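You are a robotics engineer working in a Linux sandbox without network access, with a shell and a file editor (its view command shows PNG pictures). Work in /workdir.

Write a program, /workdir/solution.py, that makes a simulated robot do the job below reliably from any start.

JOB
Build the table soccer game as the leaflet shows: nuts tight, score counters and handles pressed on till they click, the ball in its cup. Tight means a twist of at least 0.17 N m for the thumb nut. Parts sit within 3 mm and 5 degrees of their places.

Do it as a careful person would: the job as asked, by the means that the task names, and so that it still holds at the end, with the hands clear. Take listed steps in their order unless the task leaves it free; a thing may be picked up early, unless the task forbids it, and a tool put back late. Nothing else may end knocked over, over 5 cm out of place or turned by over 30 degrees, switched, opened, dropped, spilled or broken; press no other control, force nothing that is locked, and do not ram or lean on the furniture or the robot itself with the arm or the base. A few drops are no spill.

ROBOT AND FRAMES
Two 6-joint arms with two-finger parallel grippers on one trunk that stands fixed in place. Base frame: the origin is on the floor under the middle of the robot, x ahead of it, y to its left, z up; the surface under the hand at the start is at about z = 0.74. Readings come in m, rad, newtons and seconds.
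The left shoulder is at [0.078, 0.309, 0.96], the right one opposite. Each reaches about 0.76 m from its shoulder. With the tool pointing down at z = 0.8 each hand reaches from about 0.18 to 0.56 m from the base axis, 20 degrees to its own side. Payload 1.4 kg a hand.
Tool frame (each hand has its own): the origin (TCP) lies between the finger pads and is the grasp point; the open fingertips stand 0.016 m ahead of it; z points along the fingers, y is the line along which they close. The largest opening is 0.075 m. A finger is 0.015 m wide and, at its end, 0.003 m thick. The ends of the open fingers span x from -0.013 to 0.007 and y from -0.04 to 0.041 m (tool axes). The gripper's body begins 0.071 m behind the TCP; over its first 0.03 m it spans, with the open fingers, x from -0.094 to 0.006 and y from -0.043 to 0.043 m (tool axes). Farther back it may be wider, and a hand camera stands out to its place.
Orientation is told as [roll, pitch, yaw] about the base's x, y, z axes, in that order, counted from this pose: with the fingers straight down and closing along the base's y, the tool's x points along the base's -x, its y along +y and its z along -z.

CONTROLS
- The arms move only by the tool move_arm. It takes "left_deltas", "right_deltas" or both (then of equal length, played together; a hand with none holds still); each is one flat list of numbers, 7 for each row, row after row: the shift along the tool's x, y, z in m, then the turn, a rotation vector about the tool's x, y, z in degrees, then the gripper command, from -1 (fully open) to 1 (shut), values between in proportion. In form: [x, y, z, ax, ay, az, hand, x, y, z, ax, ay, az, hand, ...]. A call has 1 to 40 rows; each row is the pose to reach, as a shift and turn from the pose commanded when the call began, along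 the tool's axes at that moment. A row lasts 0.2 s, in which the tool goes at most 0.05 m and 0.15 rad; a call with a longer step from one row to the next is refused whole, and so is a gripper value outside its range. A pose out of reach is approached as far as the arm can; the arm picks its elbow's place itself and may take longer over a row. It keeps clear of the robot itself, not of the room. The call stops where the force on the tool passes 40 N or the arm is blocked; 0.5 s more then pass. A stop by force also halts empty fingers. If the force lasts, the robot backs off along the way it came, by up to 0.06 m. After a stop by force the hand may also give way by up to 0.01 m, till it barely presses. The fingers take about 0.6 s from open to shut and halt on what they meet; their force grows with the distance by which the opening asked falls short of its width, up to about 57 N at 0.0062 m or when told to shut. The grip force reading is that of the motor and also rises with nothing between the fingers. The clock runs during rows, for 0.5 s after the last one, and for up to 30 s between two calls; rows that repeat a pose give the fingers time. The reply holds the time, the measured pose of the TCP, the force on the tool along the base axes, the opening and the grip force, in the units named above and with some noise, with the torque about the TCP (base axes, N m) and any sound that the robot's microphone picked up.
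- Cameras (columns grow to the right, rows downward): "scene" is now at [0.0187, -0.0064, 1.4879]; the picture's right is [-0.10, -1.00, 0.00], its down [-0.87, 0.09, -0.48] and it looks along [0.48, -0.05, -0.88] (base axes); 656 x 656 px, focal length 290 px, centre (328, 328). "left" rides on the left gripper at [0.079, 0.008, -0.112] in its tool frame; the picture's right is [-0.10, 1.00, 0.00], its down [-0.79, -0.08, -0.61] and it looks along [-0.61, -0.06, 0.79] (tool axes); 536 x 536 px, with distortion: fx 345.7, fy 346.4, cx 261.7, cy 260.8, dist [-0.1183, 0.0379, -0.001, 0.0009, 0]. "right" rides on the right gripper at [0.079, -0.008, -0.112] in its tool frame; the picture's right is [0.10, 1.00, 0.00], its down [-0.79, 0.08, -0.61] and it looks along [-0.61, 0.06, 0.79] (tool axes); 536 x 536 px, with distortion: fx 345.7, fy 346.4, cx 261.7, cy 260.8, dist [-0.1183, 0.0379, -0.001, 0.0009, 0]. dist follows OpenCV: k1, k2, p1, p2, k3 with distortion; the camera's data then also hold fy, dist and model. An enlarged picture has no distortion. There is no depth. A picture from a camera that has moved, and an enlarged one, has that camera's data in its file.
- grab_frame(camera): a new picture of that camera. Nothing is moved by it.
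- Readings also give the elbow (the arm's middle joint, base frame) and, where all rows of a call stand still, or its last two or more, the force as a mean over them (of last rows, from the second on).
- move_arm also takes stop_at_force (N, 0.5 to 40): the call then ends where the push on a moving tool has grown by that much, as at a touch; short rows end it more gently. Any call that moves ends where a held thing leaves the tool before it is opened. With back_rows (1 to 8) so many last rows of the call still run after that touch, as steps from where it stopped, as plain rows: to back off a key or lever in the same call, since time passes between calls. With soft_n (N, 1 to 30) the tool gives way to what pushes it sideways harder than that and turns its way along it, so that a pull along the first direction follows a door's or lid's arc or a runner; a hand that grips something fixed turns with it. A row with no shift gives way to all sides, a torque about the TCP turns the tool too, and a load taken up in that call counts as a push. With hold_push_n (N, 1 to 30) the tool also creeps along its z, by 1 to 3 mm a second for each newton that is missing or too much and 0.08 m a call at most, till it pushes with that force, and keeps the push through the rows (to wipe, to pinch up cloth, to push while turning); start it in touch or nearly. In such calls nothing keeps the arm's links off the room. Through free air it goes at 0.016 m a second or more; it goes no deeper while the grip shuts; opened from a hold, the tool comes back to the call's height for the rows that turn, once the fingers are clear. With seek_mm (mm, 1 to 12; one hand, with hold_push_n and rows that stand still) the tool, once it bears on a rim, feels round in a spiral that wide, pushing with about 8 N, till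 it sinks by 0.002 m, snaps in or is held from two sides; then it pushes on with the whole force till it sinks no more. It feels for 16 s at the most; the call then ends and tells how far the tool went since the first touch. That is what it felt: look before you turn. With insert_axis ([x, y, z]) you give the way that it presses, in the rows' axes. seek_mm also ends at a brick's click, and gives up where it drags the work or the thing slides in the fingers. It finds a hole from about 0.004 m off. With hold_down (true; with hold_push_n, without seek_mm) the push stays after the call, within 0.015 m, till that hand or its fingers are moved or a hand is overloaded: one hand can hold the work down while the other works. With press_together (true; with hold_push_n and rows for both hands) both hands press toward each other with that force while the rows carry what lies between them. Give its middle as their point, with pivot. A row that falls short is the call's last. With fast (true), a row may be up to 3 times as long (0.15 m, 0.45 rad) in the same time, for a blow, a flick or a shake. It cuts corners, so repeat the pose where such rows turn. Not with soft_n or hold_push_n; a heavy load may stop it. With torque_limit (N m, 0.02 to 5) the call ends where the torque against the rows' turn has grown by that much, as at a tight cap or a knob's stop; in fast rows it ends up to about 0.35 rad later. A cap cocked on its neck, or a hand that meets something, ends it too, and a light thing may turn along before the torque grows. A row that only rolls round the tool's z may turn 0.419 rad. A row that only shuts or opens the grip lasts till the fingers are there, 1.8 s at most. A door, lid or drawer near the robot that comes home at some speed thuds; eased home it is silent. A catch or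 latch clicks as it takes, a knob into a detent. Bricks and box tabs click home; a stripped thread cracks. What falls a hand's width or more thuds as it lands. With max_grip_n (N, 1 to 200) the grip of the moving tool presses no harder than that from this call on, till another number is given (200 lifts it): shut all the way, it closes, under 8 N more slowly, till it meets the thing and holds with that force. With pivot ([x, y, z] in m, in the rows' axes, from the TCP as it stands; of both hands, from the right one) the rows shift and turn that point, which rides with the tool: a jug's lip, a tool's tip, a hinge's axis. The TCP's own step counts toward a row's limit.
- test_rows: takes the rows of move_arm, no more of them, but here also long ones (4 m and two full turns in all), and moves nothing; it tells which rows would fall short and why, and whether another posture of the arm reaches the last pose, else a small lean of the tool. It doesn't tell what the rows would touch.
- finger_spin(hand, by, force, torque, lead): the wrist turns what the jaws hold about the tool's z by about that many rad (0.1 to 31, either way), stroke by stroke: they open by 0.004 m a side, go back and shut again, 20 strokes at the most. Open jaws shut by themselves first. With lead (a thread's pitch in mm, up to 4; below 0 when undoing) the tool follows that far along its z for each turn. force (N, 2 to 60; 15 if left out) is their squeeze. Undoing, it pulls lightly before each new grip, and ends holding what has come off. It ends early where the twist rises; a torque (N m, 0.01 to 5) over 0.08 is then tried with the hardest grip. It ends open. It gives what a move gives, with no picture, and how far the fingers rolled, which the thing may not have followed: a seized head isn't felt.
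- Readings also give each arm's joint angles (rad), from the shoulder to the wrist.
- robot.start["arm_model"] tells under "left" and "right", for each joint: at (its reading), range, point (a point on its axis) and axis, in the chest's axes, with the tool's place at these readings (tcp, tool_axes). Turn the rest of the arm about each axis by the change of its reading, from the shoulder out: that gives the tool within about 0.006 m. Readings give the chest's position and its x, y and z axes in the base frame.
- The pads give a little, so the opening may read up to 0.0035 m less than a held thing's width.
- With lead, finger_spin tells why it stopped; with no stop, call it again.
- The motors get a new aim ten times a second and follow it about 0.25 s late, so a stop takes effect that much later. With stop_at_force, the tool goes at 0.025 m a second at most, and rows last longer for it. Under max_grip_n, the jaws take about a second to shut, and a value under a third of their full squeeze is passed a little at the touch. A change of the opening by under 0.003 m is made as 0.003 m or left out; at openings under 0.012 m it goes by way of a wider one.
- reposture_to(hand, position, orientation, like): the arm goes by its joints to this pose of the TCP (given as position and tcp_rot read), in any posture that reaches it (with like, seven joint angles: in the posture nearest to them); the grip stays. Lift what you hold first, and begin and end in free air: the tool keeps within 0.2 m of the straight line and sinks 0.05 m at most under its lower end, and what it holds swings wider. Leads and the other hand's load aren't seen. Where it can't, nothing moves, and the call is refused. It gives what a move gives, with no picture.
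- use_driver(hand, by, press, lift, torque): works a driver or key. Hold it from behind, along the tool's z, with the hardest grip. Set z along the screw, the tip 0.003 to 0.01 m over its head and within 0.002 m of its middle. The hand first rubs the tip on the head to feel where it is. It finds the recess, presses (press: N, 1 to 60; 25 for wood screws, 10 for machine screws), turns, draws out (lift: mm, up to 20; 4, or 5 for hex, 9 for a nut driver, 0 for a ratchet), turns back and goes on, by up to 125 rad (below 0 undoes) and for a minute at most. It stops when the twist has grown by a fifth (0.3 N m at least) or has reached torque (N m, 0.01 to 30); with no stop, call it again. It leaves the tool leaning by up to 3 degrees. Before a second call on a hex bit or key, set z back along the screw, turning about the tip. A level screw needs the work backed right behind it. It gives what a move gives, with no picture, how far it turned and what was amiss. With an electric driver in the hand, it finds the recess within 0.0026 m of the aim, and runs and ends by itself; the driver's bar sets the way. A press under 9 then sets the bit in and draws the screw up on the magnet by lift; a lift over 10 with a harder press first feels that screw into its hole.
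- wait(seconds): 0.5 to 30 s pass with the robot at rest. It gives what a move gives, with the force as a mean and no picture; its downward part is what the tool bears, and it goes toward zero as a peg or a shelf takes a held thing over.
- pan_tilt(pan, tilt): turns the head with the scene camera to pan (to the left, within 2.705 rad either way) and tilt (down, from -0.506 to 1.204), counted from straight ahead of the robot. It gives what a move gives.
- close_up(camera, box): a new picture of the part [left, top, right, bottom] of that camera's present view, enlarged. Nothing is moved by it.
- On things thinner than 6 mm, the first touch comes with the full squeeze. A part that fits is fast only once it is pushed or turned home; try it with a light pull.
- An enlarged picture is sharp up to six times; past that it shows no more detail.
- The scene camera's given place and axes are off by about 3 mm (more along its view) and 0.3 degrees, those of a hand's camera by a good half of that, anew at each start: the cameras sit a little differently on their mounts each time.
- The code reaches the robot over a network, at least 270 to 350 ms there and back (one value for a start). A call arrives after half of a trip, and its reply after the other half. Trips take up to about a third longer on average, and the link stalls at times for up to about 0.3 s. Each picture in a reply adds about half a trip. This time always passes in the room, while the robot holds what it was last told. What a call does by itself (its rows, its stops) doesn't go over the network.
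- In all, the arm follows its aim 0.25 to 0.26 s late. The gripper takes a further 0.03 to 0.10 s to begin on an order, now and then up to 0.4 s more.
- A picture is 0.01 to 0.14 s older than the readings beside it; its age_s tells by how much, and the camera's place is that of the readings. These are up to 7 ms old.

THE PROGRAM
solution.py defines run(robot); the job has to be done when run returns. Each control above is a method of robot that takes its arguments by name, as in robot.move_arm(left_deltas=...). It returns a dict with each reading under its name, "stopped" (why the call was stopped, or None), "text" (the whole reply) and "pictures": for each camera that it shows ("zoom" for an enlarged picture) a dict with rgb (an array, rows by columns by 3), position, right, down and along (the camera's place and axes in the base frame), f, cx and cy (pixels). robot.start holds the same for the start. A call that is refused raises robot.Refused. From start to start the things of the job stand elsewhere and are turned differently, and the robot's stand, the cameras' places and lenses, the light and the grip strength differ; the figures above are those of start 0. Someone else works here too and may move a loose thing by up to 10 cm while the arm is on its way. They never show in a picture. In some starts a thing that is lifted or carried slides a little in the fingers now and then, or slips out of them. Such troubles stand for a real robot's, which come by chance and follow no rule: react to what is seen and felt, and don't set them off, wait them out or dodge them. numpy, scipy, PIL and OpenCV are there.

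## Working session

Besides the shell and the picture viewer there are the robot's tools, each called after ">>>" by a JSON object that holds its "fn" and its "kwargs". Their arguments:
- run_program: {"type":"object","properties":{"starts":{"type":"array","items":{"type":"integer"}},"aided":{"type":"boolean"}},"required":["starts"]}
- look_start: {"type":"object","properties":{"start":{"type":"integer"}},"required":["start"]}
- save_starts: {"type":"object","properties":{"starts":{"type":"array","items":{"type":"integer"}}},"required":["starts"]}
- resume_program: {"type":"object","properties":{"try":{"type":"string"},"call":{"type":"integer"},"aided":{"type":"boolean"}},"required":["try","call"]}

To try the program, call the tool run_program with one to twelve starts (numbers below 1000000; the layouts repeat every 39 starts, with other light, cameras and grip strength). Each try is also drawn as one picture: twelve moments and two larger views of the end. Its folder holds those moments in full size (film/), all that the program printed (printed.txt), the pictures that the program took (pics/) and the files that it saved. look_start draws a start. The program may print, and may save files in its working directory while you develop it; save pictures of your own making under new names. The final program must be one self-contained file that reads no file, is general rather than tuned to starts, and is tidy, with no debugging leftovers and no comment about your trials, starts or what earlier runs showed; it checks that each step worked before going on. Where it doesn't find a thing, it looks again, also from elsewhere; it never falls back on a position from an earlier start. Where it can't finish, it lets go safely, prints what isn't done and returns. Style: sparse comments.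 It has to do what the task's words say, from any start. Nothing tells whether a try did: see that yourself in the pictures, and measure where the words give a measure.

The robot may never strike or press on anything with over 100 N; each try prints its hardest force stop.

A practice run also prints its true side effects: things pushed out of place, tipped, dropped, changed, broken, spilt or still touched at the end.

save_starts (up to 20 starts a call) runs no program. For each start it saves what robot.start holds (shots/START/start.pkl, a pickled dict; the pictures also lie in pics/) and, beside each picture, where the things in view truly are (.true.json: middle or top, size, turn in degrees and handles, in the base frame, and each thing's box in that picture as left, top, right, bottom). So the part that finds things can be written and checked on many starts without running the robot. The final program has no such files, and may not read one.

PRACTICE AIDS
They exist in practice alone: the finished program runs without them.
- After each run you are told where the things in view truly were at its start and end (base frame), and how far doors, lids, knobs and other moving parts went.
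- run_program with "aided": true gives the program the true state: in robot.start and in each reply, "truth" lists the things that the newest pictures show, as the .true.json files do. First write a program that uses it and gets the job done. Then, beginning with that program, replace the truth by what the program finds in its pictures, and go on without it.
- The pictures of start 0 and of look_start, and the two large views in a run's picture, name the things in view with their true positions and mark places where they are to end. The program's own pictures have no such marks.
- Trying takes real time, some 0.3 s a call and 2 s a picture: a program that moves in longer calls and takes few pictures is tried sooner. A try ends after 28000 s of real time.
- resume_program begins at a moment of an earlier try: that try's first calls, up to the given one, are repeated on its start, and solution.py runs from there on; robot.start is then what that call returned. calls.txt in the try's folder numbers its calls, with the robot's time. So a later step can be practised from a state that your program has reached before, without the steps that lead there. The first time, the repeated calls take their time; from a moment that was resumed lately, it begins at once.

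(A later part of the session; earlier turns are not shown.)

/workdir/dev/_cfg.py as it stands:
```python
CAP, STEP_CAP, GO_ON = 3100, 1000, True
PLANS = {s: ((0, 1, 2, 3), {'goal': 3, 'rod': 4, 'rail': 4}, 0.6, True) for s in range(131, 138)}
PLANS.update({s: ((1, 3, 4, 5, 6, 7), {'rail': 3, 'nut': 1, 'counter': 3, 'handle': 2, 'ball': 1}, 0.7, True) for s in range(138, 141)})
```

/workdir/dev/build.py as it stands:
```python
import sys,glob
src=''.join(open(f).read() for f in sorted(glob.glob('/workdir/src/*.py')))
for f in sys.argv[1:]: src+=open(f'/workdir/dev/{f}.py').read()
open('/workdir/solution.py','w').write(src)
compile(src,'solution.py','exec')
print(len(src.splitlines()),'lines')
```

```bash
cd /workdir; ls runs/054_start159; wc runs/054_start159/printed.txt; cat dev/go.py; grep -av "  fit \|hover\|at grasp\|CHECKP\|laid" runs/054_start159/printed.txt | sed 's/  */ /g' | cut -c1-130 | head -90
```

```text
calls.txt
film
film.png
pics
printed.txt
solution.py
  486  5565 29786 runs/054_start159/printed.txt
# go.py STATEFILE 'code' : builds a resume program
import sys,subprocess
open('/workdir/dev/_cfg.py','w').write(f"FROM={sys.argv[1]!r}\nTODO={sys.argv[2]!r}\n")
subprocess.run(['python3','/workdir/dev/build.py','rec','ck','_cfg','x7'])
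found thumb nut [390.13 23.21] 0 0.66
found goal [ 554.04 -450.83] 80 0.6
found ring [ 559. -278.16] 0 0.54
found ball [ 645.7 -265.19] 0 0.53
found handle [398.76 140.67] 155 0.49
found side rail [ 501.53 -379.15] 177 0.48
found thumb nut [682.24 10.73] 0 0.47
found thumb nut [568.22 212.46] 0 0.43
found thumb nut [609.51 140.46] 0 0.43
found handle [461.61 33.65] 21 0.41
found handle [535.45 65.75] 166 0.41
found handle [459.61 128.71] 171 0.41
found side rail [547.62 322.92] 175 0.33
found blue score counter [665.28 62.64] 86 0.29
found goal [ 838.74 -270.11] 173 0.22
found red score counter [652.35 190.72] -2 0.19
route goal 1 hops 2.9 right 4 checks [ 368.25 -107.9 ] tilts 15.0 15.0
 face goal -1.0 True
route goal 1 hops 2.9 right 4 checks [ 368.25 -107.9 ] tilts 15.0 15.0
 width 29.4 30.0 [ 2.03 0.88 2.23 -0.04 0.18 -0.2 ]
 peck 0 sunk -3.1 track [-1.11 1.21 0.22] off [ 1.48 -0.85 47.14 0.36 0.05 0.01]
 peck 8 sunk 6.9 track [-0.57 -0.93 -6.64] off [ 0.47 0.79 37.09 -0.18 0.08 0.12]
 slide 37.1 [ 0.47 0.79 37.09 -0.18 0.08 0.12]
 slide 7.3 [ 2.12 0.53 7.32 -0.1 -0.03 0.14]
 slide 7.2 [ 1.33 0.14 7.16 -0.21 -0.33 -0.14]
 slide -0.1 [-0.49 1.39 -0.15 0.17 -0.28 0.1 ]
seated goal [-0.24 0.84 -0.37 0.13 0.07 1.18] 1.06
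DONE goal
stand goal 15.6 [475. -80.] -30 [2057902.31 2.38]
route thumb nut 1 hops 3.5 right 48 checks [ 370. -300.] tilts 0.0 0.0
 width 23.2 24.6 [-0.56 0.58 1.67 -0.03 -0.06 -0.1 ]
route handle 1 hops 4.5 right 80 checks [ 385. -435.] tilts 15.0 15.0
 width 19.099999999999998 20.0 [-0.11 0.8 -0.72 -0.28 0.14 -0.15]
route case 1 hops 2.1 right 4 checks [475. -80.] tilts 7.0 7.0
 width 11.700000000000001 15.0 [ 1.4 -0.93 2.18 0.26 0.5 -0.3 ]
case off [ 2.33 -1.16 0. 0. 0. -0.86]
 offer goal [ 838.48 -270.24 760. ] -5 0.19 0.16 False
 offer goal [ 833.66 -269.11 755. ] 0 0.14 0.12 False
 offer goal [ 834.28 -269.19 755. ] 2 0.14 0.12 False
 offer goal [ 838.48 -270.24 760. ] -5 0.19 0.16 False
 offer goal [ 833.66 -269.11 755. ] 0 0.14 0.09 False
 offer goal [ 834.28 -269.19 755. ] 2 0.14 0.09 False
 offer goal [ 833.66 -269.11 755. ] 0 0.14 0.09 False
 offer goal [ 834.28 -269.19 755. ] 2 0.14 0.09 False
 offer goal [ 838.48 -270.24 760. ] -5 0.19 0.03 False
 offer goal [ 833.66 -269.11 755. ] 0 0.14 0.09 False
 offer goal [ 834.28 -269.19 755. ] 2 0.14 0.06 False
 offer goal [ 838.48 -270.24 760. ] -5 0.19 0.01 False
TROUBLE a goal was not found
goal: a goal was not found
stand goal 13.7 [475. 20.] 42 [1.89 0.82]
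route thumb nut 1 hops 5.9 left 24 checks [385. 225.] tilts 25.0 25.0
 width 23.7 24.6 [-0.32 0.08 0.32 -0.05 -0.02 -0.11]
route handle 1 hops 5.6 left 16 checks [445. 255.] tilts 7.0 7.0
 width 19.099999999999998 20.0 [-0.72 0.32 1.98 -0.36 0.26 0.27]
route handle 1 hops 5.1 left 12 checks [355. 165.] tilts 0.0 0.0
 width 19.099999999999998 20.0 [-1.03 0.3 2.42 -0.29 -0.04 -0.1 ]
route blue score counter 1 hops 7.0 left 6 checks [ 385. -240.] tilts 35.0 35.0
 width 23.900000000000002 23.7 [-0.91 -0.37 0.61 0.07 -0.14 0.1 ]
route case 1 hops 2.8 right 4 checks [475. 20.] tilts 7.0 7.0
 width 11.700000000000001 15.0 [ 1.76 -0.54 0.93 0.3 0.22 0.09]
case off [ 1.83 -2.78 0. 0. 0. -0.07]
TROUBLE a goal was not found
goal: a goal was not found
stand goal 10.0 [475. 20.] 42 [1.87 0.82]
route case 1 hops 2.0 left 4 checks [475. 20.] tilts 0.0 0.0
 width 11.700000000000001 15.0 [-0.67 -0.22 -0.65 -0.06 0.31 -0.18]
case off [ 0.78 -4.59 0. 0. 0. 0.54]
 offer goal [ 838.46 -267.45 760. ] -6 0.24 0.24 False
 offer goal [ 817.77 -259.01 755. ] 172 0.22 0.22 False
 offer goal [ 816.4 -259.37 755. ] -6 0.17 0.12 False
 offer goal [ 838.46 -267.45 760. ] -6 0.24 0.04 False
 offer goal [ 817.77 -259.01 755. ] 172 0.22 0.03 False
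 offer goal [ 816.4 -259.37 755. ] -6 0.17 0.01 False
TROUBLE a goal was not found
goal: a goal was not found
stand goal 11.9 [470. -10.] 42 [4.87 1.98]
route case 1 hops 2.0 left 4 checks [470. -10.] tilts 0.0 0.0
 width 11.700000000000001 15.0 [-1.88 -1.94 -0.76 0.43 -0.07 0.01]
case off [ 1.09 -2.27 0. 0. 0. 0.69]
TROUBLE a goal was not found
goal: a goal was not found
TROUBLE a goal was not found
goal: a goal was not found
stand goal 12.2 [470. 50.] 42 [5.32 0.56]
route handle 1 hops 5.0 right 20 checks [ 475. -300.] tilts 25.0 25.0
 width 19.099999999999998 20.0 [ 0.49 0.26 -0.17 -0.05 0.13 -0.18]
route thumb nut 1 hops 5.3 left 6 checks [370. 285.] tilts 7.0 7.0
 width 23.5 24.6 [-0.97 0.51 1.7 -0.01 -0.09 -0.07]
route case 1 hops 2.0 left 4 checks [470. 50.] tilts 0.0 0.0
```

```bash
cd /workdir; ls; wc -l src/*; ls runs | tail -15
```

```text
__pycache__
dev
pics
runs
shots
solution.py
src
start0
    71 src/a_base.py
    66 src/a_kin.py
    87 src/b_solid.py
    78 src/c_parts.py
    72 src/c_tints.py
   156 src/c_types.py
   218 src/d_fit.py
   336 src/e_arm.py
    80 src/f_calib.py
    84 src/g_find.py
   336 src/h_scene.py
   209 src/i_plan.py
   414 src/j_hands.py
   450 src/k_job.py
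  2657 total
053_start136
053_start137
053_start138
053_start139
053_start140
054_start156
054_start159
054_start160
054_start162
054_start163
054_start165
054_start166
054_start168
054_start169
054_start173
```

```bash
cd /workdir; grep -av "  fit \|hover\|at grasp\|CHECKP\|laid" runs/054_start160/printed.txt | tail -80 | cut -c1-220
```

```text
  peck 8 sunk 9.1 track [-7.35  9.91  0.59] off [ 8.31 11.81 -0.86  1.22 -2.03 -0.28]
  peck 8 sunk 11.4 track [-6.41 11.96  0.6 ] off [ 8.18  9.47  2.35  0.52 -1.43  0.55]
  peck 8 sunk 11.1 track [-8.31 11.62 -0.57] off [ 7.05  9.69 -1.05  0.33 -1.97  0.68]
  peck 8 sunk 10.8 track [-4.28 11.31 -0.26] off [ 7.11 10.02 -0.94  0.4  -0.94  0.82]
TROUBLE the case is not where it was
handle of the blue defense rod: the case is not where it was
stand handle of the blue defense rod 2.2 [365. -60.] 0 [11.21  0.52]
route case 1 hops 2.9 left 68 checks [365. -60.] tilts 15.0 15.0
  width 15.2 15.0 [ 1.5  -0.28 -0.17 -0.25  0.43  0.18]
case off [-8.58 -1.16  0.    0.    0.    0.08]
route handle 1 hops 2.0 right 4 checks [ 456.61 -207.03] tilts 0.0 0.0
  width 19.2 20.0 [ 0.42 -1.27 -0.28  0.37  0.3  -0.11]
  peck 0 sunk -4.1 track [ 0.53 -1.13 -0.32] off [-0.63 24.64  0.06  0.27  0.22 -0.07]
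  peck 8 sunk 5.9 track [ 1.44  6.34 -0.6 ] off [ 1.34 14.59 -1.55 -0.2  -0.08 -0.67]
  slide 14.6 [ 1.34 14.59 -1.55 -0.2  -0.08 -0.67]
  slide -0.7 [ 0.25 -0.7  -0.44  0.16 -0.07 -0.02]
seated handle of the blue defense rod [ 1.54 -1.65 -1.34 -2.27 -1.67 -0.38] 1.0
TROUBLE it cannot be pressed
handle of the blue defense rod: it cannot be pressed
tow handle left [274.16  88.39 776.89] 15.0 [45.68 20.34  0.  ]
  towed [-9.05  6.31  7.32 -1.68 -2.4  -0.3 ]
  offer handle [343.34 109.32 750.01] 2 0.54 0.54 False
found handle [343.34 109.32 750.01] 2 0.54
route handle 2 hops 6.9 left 148 checks [295. 165.] tilts 33.0 33.0
  face handle 1.0 False
route handle 2 hops 6.7 left 140 checks [325. 225.] tilts 25.0 25.0
  width 19.2 20.0 [ 0.01  0.54  0.91  0.43  0.37 -0.54]
route handle 1 hops 2.2 left 8 checks [257.65  84.92] tilts 7.0 7.0
  width 19.2 20.0 [ 1.03  0.86  0.99 -0.47  0.38 -0.07]
  peck 0 sunk -6.0 track [ 0.2   1.94 -1.12] off [ 2.16 26.49 -1.74  0.48  0.4   0.23]
  peck 0 sunk -2.1 track [ 0.23 -0.99 -1.07] off [ 1.89 22.59 -0.99 -0.16  0.1  -0.02]
  peck 8 sunk 7.9 track [-0.62 -8.35  0.09] off [ 1.13 12.57  0.    0.08  0.18  0.08]
  slide 12.6 [ 1.13 12.57  0.    0.08  0.18  0.08]
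  slide 3.5 [ 1.04  3.47 -0.88  0.69  0.24  0.28]
  slide -2.9 [-1.72 -2.89  0.4  -0.82  0.25 -0.01]
seated handle of the red defense rod [ 0.86 -1.61 -0.66 -2.78 -1.09 -0.32] 1.0
  poke right 38 [-2.2  -1.7   0.23]
  poke right 38 [-0.06 -0.37  0.79]
  poke left 40 [ 0.12 -0.37  0.78]
  press 1.0 [(array([-0.81,  1.01,  1.33]), [1.2, -0.4, -1.9]), (array([ 0.11, -0.58,  1.82]), [0.5, 0.3, -0.2])]
  press 2.0 [(array([-0.36,  3.06,  1.88]), [-0.5, -0.9, 0.0]), (array([ 1.76, -1.2 ,  1.7 ]), [0.6, 1.2, 0.2])]
  press 4.0 [(array([-2.03,  5.85,  2.19]), [-0.3, -2.4, 1.0]), (array([-1.1 , -1.83,  0.47]), [0.7, 5.3, -0.9])]
  press 6.0 [(array([-1.18,  5.9 ,  2.37]), [-1.7, -7.0, 0.8]), (array([-1.72, -1.88,  0.38]), [-0.3, 7.0, -0.2])]
  press 9.0 [(array([-0.93,  5.97,  1.86]), [-0.6, -9.8, 1.7]), (array([-1.64, -1.93,  0.05]), [-0.4, 10.7, -0.2])]
  press 12.0 [(array([-1.15,  5.94,  1.81]), [0.1, -12.0, 1.5]), (array([-0.78, -1.78,  0.48]), [-2.6, 13.1, 0.5])]
  press 15.0 [(array([-1.1 ,  5.91,  1.47]), [0.2, -16.8, 1.5]), (array([-0.46, -1.97,  0.35]), [0.2, 17.1, -0.8])]
  press 18.0 [(array([-1.44,  5.76,  1.51]), [-1.0, -16.0, 2.7]), (array([-0.93, -2.36, -0.06]), [-0.1, 19.4, -1.6])]
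  press 21.0 [(array([-1.37,  5.95,  1.3 ]), [0.7, -21.8, 1.9]), (array([-2.  , -3.09,  0.24]), [-0.1, 19.8, -2.1])]
route handle 1 hops 2.1 left 8 checks [256.65  95.69] tilts 7.0 7.0
  width 19.2 20.0 [-0.2   0.06 -0.52  0.35  0.49 -0.03]
seated red defense rod [-0.54  1.88 -0.21 -0.08  5.33 -0.02] 0.78
DONE handle of the red defense rod
stand handle of the blue defense rod 1.7 [365. -20.] 0 [4.46 0.56]
route case 1 hops 2.4 right 28 checks [365. -20.] tilts 15.0 15.0
  width 15.4 15.0 [0.94 0.47 0.35 0.12 0.26 0.05]
case off [-3.8  -9.25  0.    0.    0.    0.47]
TROUBLE it cannot be pressed
handle of the blue defense rod: it cannot be pressed
TROUBLE it cannot be pressed
handle of the blue defense rod: it cannot be pressed
stand handle of the blue defense rod 2.5 [390. -50.] 0 [4.66 1.42]
route case 1 hops 2.4 right 28 checks [390. -50.] tilts 15.0 15.0
  width 15.4 15.0 [ 1.66  0.09  0.16 -0.11  0.2   0.07]
case off [-6.44 -2.64  0.    0.    0.    1.22]
TROUBLE it cannot be pressed
handle of the blue defense rod: it cannot be pressed
stand handle of the blue defense rod 2.4 [390. -50.] 0 [1.99 1.42]
TROUBLE it cannot be pressed
handle of the blue defense rod: it cannot be pressed
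stand handle of the blue defense rod 2.9 [385. -10.] 0 [5.99 1.82]
route case 1 hops 2.4 right 28 checks [385. -10.] tilts 15.0 15.0
  width 15.4 15.0 [ 0.63  0.04 -0.3   0.12  0.38  0.19]
case off [-3.84 -4.71  0.    0.    0.    1.1 ]
TROUBLE it cannot be pressed
handle of the blue defense rod: it cannot be pressed
stand handle of the blue defense rod 2.8 [385. -10.] 0 [2.4  1.82]
TROUBLE it cannot be pressed
handle of the blue defense rod: it cannot be pressed
Stopped, as the handle of the blue defense rod could not be fitted.
Not done: handle of the blue defense rod, ball
```

```bash
cd /workdir; cat src/i_plan.py
```

```text
# ---------------------------------------------------------------- choosing grips and stopovers

class Hop:
    """One carry: the hand, its pose on the thing, the openings at either end, and where the thing goes.

    stop counts among the stopovers and is negative at the end of the way; cost is that of the whole way.
    """

    def __init__(self, arm, grasp, width, openings, pose, stop, cost):
        self.arm, self.grasp, self.width, self.openings = arm, grasp, width, openings
        self.pose, self.stop, self.cost = pose, stop, cost


def tilt_of(T):
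    return np.degrees(np.arccos(np.clip(-T[..., 2, 2], -1, 1)))


def efforts(arms, kind, poses):
    """For each pose of a thing, and each arm and grip in turn: how awkward that is, or inf."""
    costs = np.full((len(poses), len(arms), len(kind.grasps)), np.inf, np.float32)
    lowest = np.array([put(G, hand_at(round(width / MM) + 6).corners) for G, width in zip(kind.grasps, kind.widths)])
    attitudes, group = np.unique(np.round(poses[:, 2], 4) + 0.0, axis=0, return_inverse=True)
    for k, up in enumerate(attitudes):
        askew = np.abs(kind.grasps[:, :3, 1] @ up[:3])
        usable = np.flatnonzero((askew < kind.slope) & ((lowest @ up[:3]).min(1) + up[3] > TABLE + 1.2 * MM))
        rows = np.flatnonzero(group.ravel() == k)
        for part in np.array_split(rows, 1 + len(rows) * len(usable) // 30000):
            W = poses[part, None] @ kind.grasps[usable]
            for a, arm in enumerate(arms):
                slack = arm.slack(W)
                cost = kind.costs[usable] + 40 * askew[usable] ** 2 + (tilt_of(W) / 35) ** 2 + 1.2 * np.exp(-np.maximum(slack, 0) / 0.07)
                reached, spare = slack > 0.035, np.zeros(slack.shape)
                openings = np.broadcast_to(np.minimum(kind.widths[usable] + 0.016, OPEN), slack.shape)[reached]
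                spare[reached] = np.minimum(*(arm.spacing(frame(Z * rise) @ W[reached], openings) for rise in (0, 0.03)))
                costs[part[:, None], a, usable] = np.where(spare > 0.002, cost + 10 * np.exp(-np.abs(spare) / 0.005), np.inf)
    return costs.reshape(len(poses), -1)


def widest(room, W, width):
    """The opening with which the hand fits round a thing here, and what the lack of space and earlier misses cost."""
    misses = room.missed(W)
    for margin, cost in ((16, 0), (10, 0.4), (6, 1)) * (misses < 3):
        opening = min(round(width / MM) + margin, 75)
        clear = room.around(hand_at(opening), W)
        if clear > 1.5 * MM and room.over(hand_at(opening), W) > 1.5 * MM:
            return opening * MM, cost + 0.5 * (clear < 4 * MM) + 1.2 * misses
    return None, np.inf


def route(arms, room, thing, ends, stops=None, there=None):
    """The first carry on the easiest way to one of the ends, or None.

    ends: poses and their costs. stops: poses to set it down in on the way, those it then lies in, and their costs.
    Costs are given for each pose, or for each pose and grip. there: the room at the ends, if it differs.
    """
    kind, count = thing.kind, len(ends[0])
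    stops = stops or (np.zeros((0, 4, 4)), np.zeros((0, 4, 4)), np.zeros(0))
    start = thing.pose if thing.perched else kind.settled(thing.pose)
    if not thing.base and kind is not CASE and room.over(kind.body, start) < min(room.around(kind.body, start) - 2 * MM, MM):
        return None
    places = np.r_[[start], stops[1]], np.r_[ends[0], stops[0]]
    take, give = costs = [efforts(arms, kind, poses) for poses in places]
    give.T[:, :count] += np.transpose(ends[1])
    give.T[:, count:] += np.transpose(stops[2])
    finals, openings = places[1][:count, None] @ kind.grasps, {}
    for _ in range(1000):
        value = np.r_[np.zeros(count), np.full(len(stops[2]), np.inf)].astype(np.float32)
        for _ in range(5 if len(stops[2]) else 1):
            onward = give + value[:, None]
            total = take + onward.min(0) + 2
            value[count:] = total[1:].min(1)
        if np.isinf(total[0].min()):
            return None
        chain, at = [], 0
        while not chain or at > 0:
            grip = total[at].argmin()
            to = onward[:, grip].argmin()
            chain += [(0, at, grip), (1, to, grip)]
            at = to - count + 1
        worse = 0
        for key in chain:
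            if key not in openings:
                side, node, grip = key
                g = grip % len(kind.grasps)
                W = places[side][node] @ kind.grasps[g]
                opening, extra = widest(side and there or room, W, kind.widths[g])
                alike = np.argwhere(np.abs(finals - W).max((2, 3)) < 1e-6) if side and node < count else [(node, g)]
                for (n, g), a in itertools.product(alike, range(len(arms))):
                    openings[side, n, a * len(kind.grasps) + g] = opening
                    costs[side][n, a * len(kind.grasps) + g] += extra
                worse += extra
        if not worse:
            _, to, grip = chain[1]
            a, g = divmod(grip, len(kind.grasps))
            log("route", kind.name, len(chain) // 2, "hops", round(float(total[0].min()), 1), arms[a].side, len(openings), "checks", places[1][to][:2, 3] * 1000,
                "tilts", tilt_of(start @ kind.grasps[g]).round(), tilt_of(places[1][to] @ kind.grasps[g]).round())
            return Hop(arms[a], kind.grasps[g], kind.widths[g], [openings[key] for key in chain[:2]], places[1][to], to - count, total[0].min())


def free_spots(kind, taken):
    """Ways to set a thing down clear of the taken cells: as placed, as it then lies, and how cramped."""
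    space, rng = distance_from(taken), np.random.default_rng(0)
    P = GROUND[48:190:6, 70:440:6].reshape(-1, 3)
    P = P[space[cells(P)] > 0.015]
    outline = kind.body.p[::max(len(kind.body.p) // 60, 1)]
    placed = np.array([flat(0, 0, rad(yaw), 0) @ poise for yaw in range(0, 360, 15) for poise in kind.poises])
    lying = np.array([shifted(kind.settled(T), -Z * TABLE) for T in placed])
    way, at = rng.integers(len(placed), size=20000), rng.integers(len(P), size=20000)
    clear = space[cells(np.array([put(T, outline) for T in lying])[way] + P[at, None])].min(1)
    best = np.argsort(-np.minimum(clear, 0.04) - 0.025 * rng.random(len(clear)))[:250000 // len(kind.grasps)]
    best = best[clear[best] > 0.012]
    placed, lying = placed[way[best]], lying[way[best]]
    placed[:, :3, 3] += P[at[best]]
    lying[:, :3, 3] += P[at[best]]
    return placed, lying, np.maximum(0.04 - clear[best], 0) * 40 + 3 * norm(placed[:, 2, :3] - lying[:, 2, :3], axis=1)


def touching(point, way, attitudes):
    """The poses, with these attitudes, in which the tip of the shut fingers meets a face that looks against the way."""
    corners = box(-12, 2, -3, 3, 16, 16)[0] * MM @ np.transpose(attitudes, (0, 2, 1))
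    depths = corners @ way
    deepest = depths.max(1, keepdims=True)
    weights = np.exp((depths - deepest) / 0.002)
    contact = np.sum(corners * weights[..., None], 1) / weights.sum(1, keepdims=True)
    poses = np.tile(np.eye(4), (len(attitudes), 1, 1))
    poses[:, :3, :3], poses[:, :3, 3] = attitudes, point - contact - way * (deepest - contact @ way[:, None])
    return poses


def leaning(toward, swings, tilts):
    """Attitudes of the tool that point down and toward a level direction, at every roll."""
    return [turn(Z * swing) @ turn(np.cross(toward, Z) * tilt) @ turn(Z * roll) @ DOWN
            for tilt in rad(tilts) for swing in rad(swings) for roll in rad(range(0, 360, 15))]


def underside(poses, body):
    return (poses[..., 2, :3] @ body.corners.T).min(-1) + poses[..., 2, 3] - TABLE


def poke(arm, room, point, way):
    """The pose in which shut fingers can push hardest on a face that looks against the way, and how hard."""
    hand = hand_at(0)
    if abs(way[2]) > 0.5:
        attitudes = leaning(X, range(0, 360, 60), (1, 8, 15))
    else:
        attitudes = leaning(way, (-25, -12, 0, 12, 25), (42, 50, 58, 66, 75))
    poses = touching(point, way, attitudes)
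    poses = poses[arm.handy(poses, 0.08) & (underside(poses, hand) > 0.02)]
    for force, T in sorted(((arm.strength(T, way), T) for T in poses), key=lambda offer: -offer[0] - 5 * (offer[1][:3, 2] @ way)):
        back = shifted(T, -0.02 * way)
        if arm.slack(back) > 0.05 and min(room.around(hand, shifted(T, -0.004 * way)), room.around(hand, back)) > 0.0025:
            return T, force
    return None, 0.0


def stroke(arms, room, centre):
    """The arm that can turn a nut farthest clockwise in one grip, and its poses about the nut's middle."""
    best = 1, None, None
    for arm, tilt in itertools.product(arms, (0, -7, 7, -14, 14, 21, 28, 33)):
        grasp = grasps((0, 0, 0), Y, 24.6, 1.5, tilts=[tilt])[0][0]
        poses = np.array([frame(R=turn(-Z * a)) @ grasp for a in rad(range(0, 360, 6))])
        W = frame(centre) @ poses
        fine = arm.handy(W, 0.06) & arm.handy(frame(Z * 0.015) @ W, 0.02)
        if rad(6 * fine.sum() - 2 * abs(tilt)) > best[0]:
            fine[fine] = [room.around(hand_at(42), T) > 0.002 for T in W[fine]]
            order = np.roll(np.arange(len(fine)), -fine.argmin())
            for run in np.split(order, np.flatnonzero(~fine[order])):
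                best = max(best, (rad(6 * len(run) - 2 * abs(tilt)), arm, poses[run[1:]]), key=lambda offer: offer[0])
    return best[1:]


def tow(arms, room, thing, fixed, taken):
    """A way to drag a thing under shut fingers to where it is easier to grip: the arm, its pose and the shift.

    The thing keeps off the fixed cells, and if it can off the taken ones. A handle would roll out from under
    the fingers, so across its length it is pushed from behind.
    """
    kind, T, hand = thing.kind, thing.kind.settled(thing.pose), hand_at(0)
    shifts = np.array([turn(Z * a)[:, 0] * far for a in rad(range(0, 360, 12)) for far in np.arange(0.03, 0.22, 0.02)])
    ends = np.array([shifted(T, d) for d in shifts])
    swept = cells(put(T, kind.body.p[::max(len(kind.body.p) // 80, 1)]) + np.linspace(0.15, 1, 12)[:, None, None, None] * shifts[:, None])
    clear = distance_from(taken)[swept].min(2)
    beyond = np.maximum(REACH[cells(ends[:, :3, 3])] - 0.52, 0)
    costs = np.minimum(efforts(arms, kind, ends).min(1), 5 if REACH[cells(T[:3, 3])] > 0.5 else 100) + 15 * beyond + 6 * norm(shifts, axis=1)
    costs += 50 * np.maximum(0.03 * min(1 + thing.doubts, 3) - clear[-1], 0) + 6 * np.mean(clear < 0.004, 0) + 5 * fixed[swept].sum(2).max(0)
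    long, corners = T[:3, kind.body.high.argmax()] * kind.body.high.max() * [1, 1, 0], put(T, kind.body.corners)
    along = unit(shifts) @ unit(long)
    across = (unit(shifts) - np.outer(along, unit(long))) * (kind is HANDLE)
    costs += 8 * np.abs(along) * norm(across, axis=1) + sum(2 * (norm((ends - M)[:, :2, 3], axis=1) < 0.025) for M in room.misses)
    middle = corners[corners[:, 2] > corners[:, 2].max() - 0.0005].mean(0)
    offers = []
    for arm, share in itertools.product(arms, (0, -0.4, 0.4, -0.8, 0.8) if norm(long) > 0.025 else (0,)):
        point = middle + long * share
        toward = -X if point[0] < 0.22 else unit((point - BASE[arm.side]) * [1, 1, 0])
        poses = touching(point + 0.002 * toward, -Z, leaning(toward, (-30, -15, 0, 15, 30), range(15, 68, 6)))
        poses = poses[underside(poses, hand) > middle[2] - TABLE - 0.003]
        for W in poses[arm.handy(poses, 0.03, 0) & arm.handy(frame((0.018, 0, 0.03)) @ poses, -1, 0)]:
            offers.append((1.5 * abs(share) + tilt_of(W) / 40 + 0.03 / arm.slack(W) + room.missed(W), arm, W))
    offers = (offer for offer in sorted(offers, key=lambda offer: offer[0]) if room.around(hand, offer[2]) > 0.004 < room.over(hand, offer[2]))
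    best = 50, None
    for extra, arm, W in itertools.islice(offers, 60):
        for i in np.argsort(costs)[:40]:
            start = shifted(W, -0.011 * across[i])
            end = shifted(start, shifts[i])
            if costs[i] + extra < best[0] and arm.handy(start, 0.02, 0) and arm.handy(end, 0.05, 0) and all(
                    room.around(hand, shifted(start, shifts[i] * t)) > 0.003 for t in (1, 0.75, 0.5, 0.25, 0)) and room.over(hand, end) > 0.003:
                best = costs[i] + extra, (arm, start, shifts[i])
    return best[1]
```

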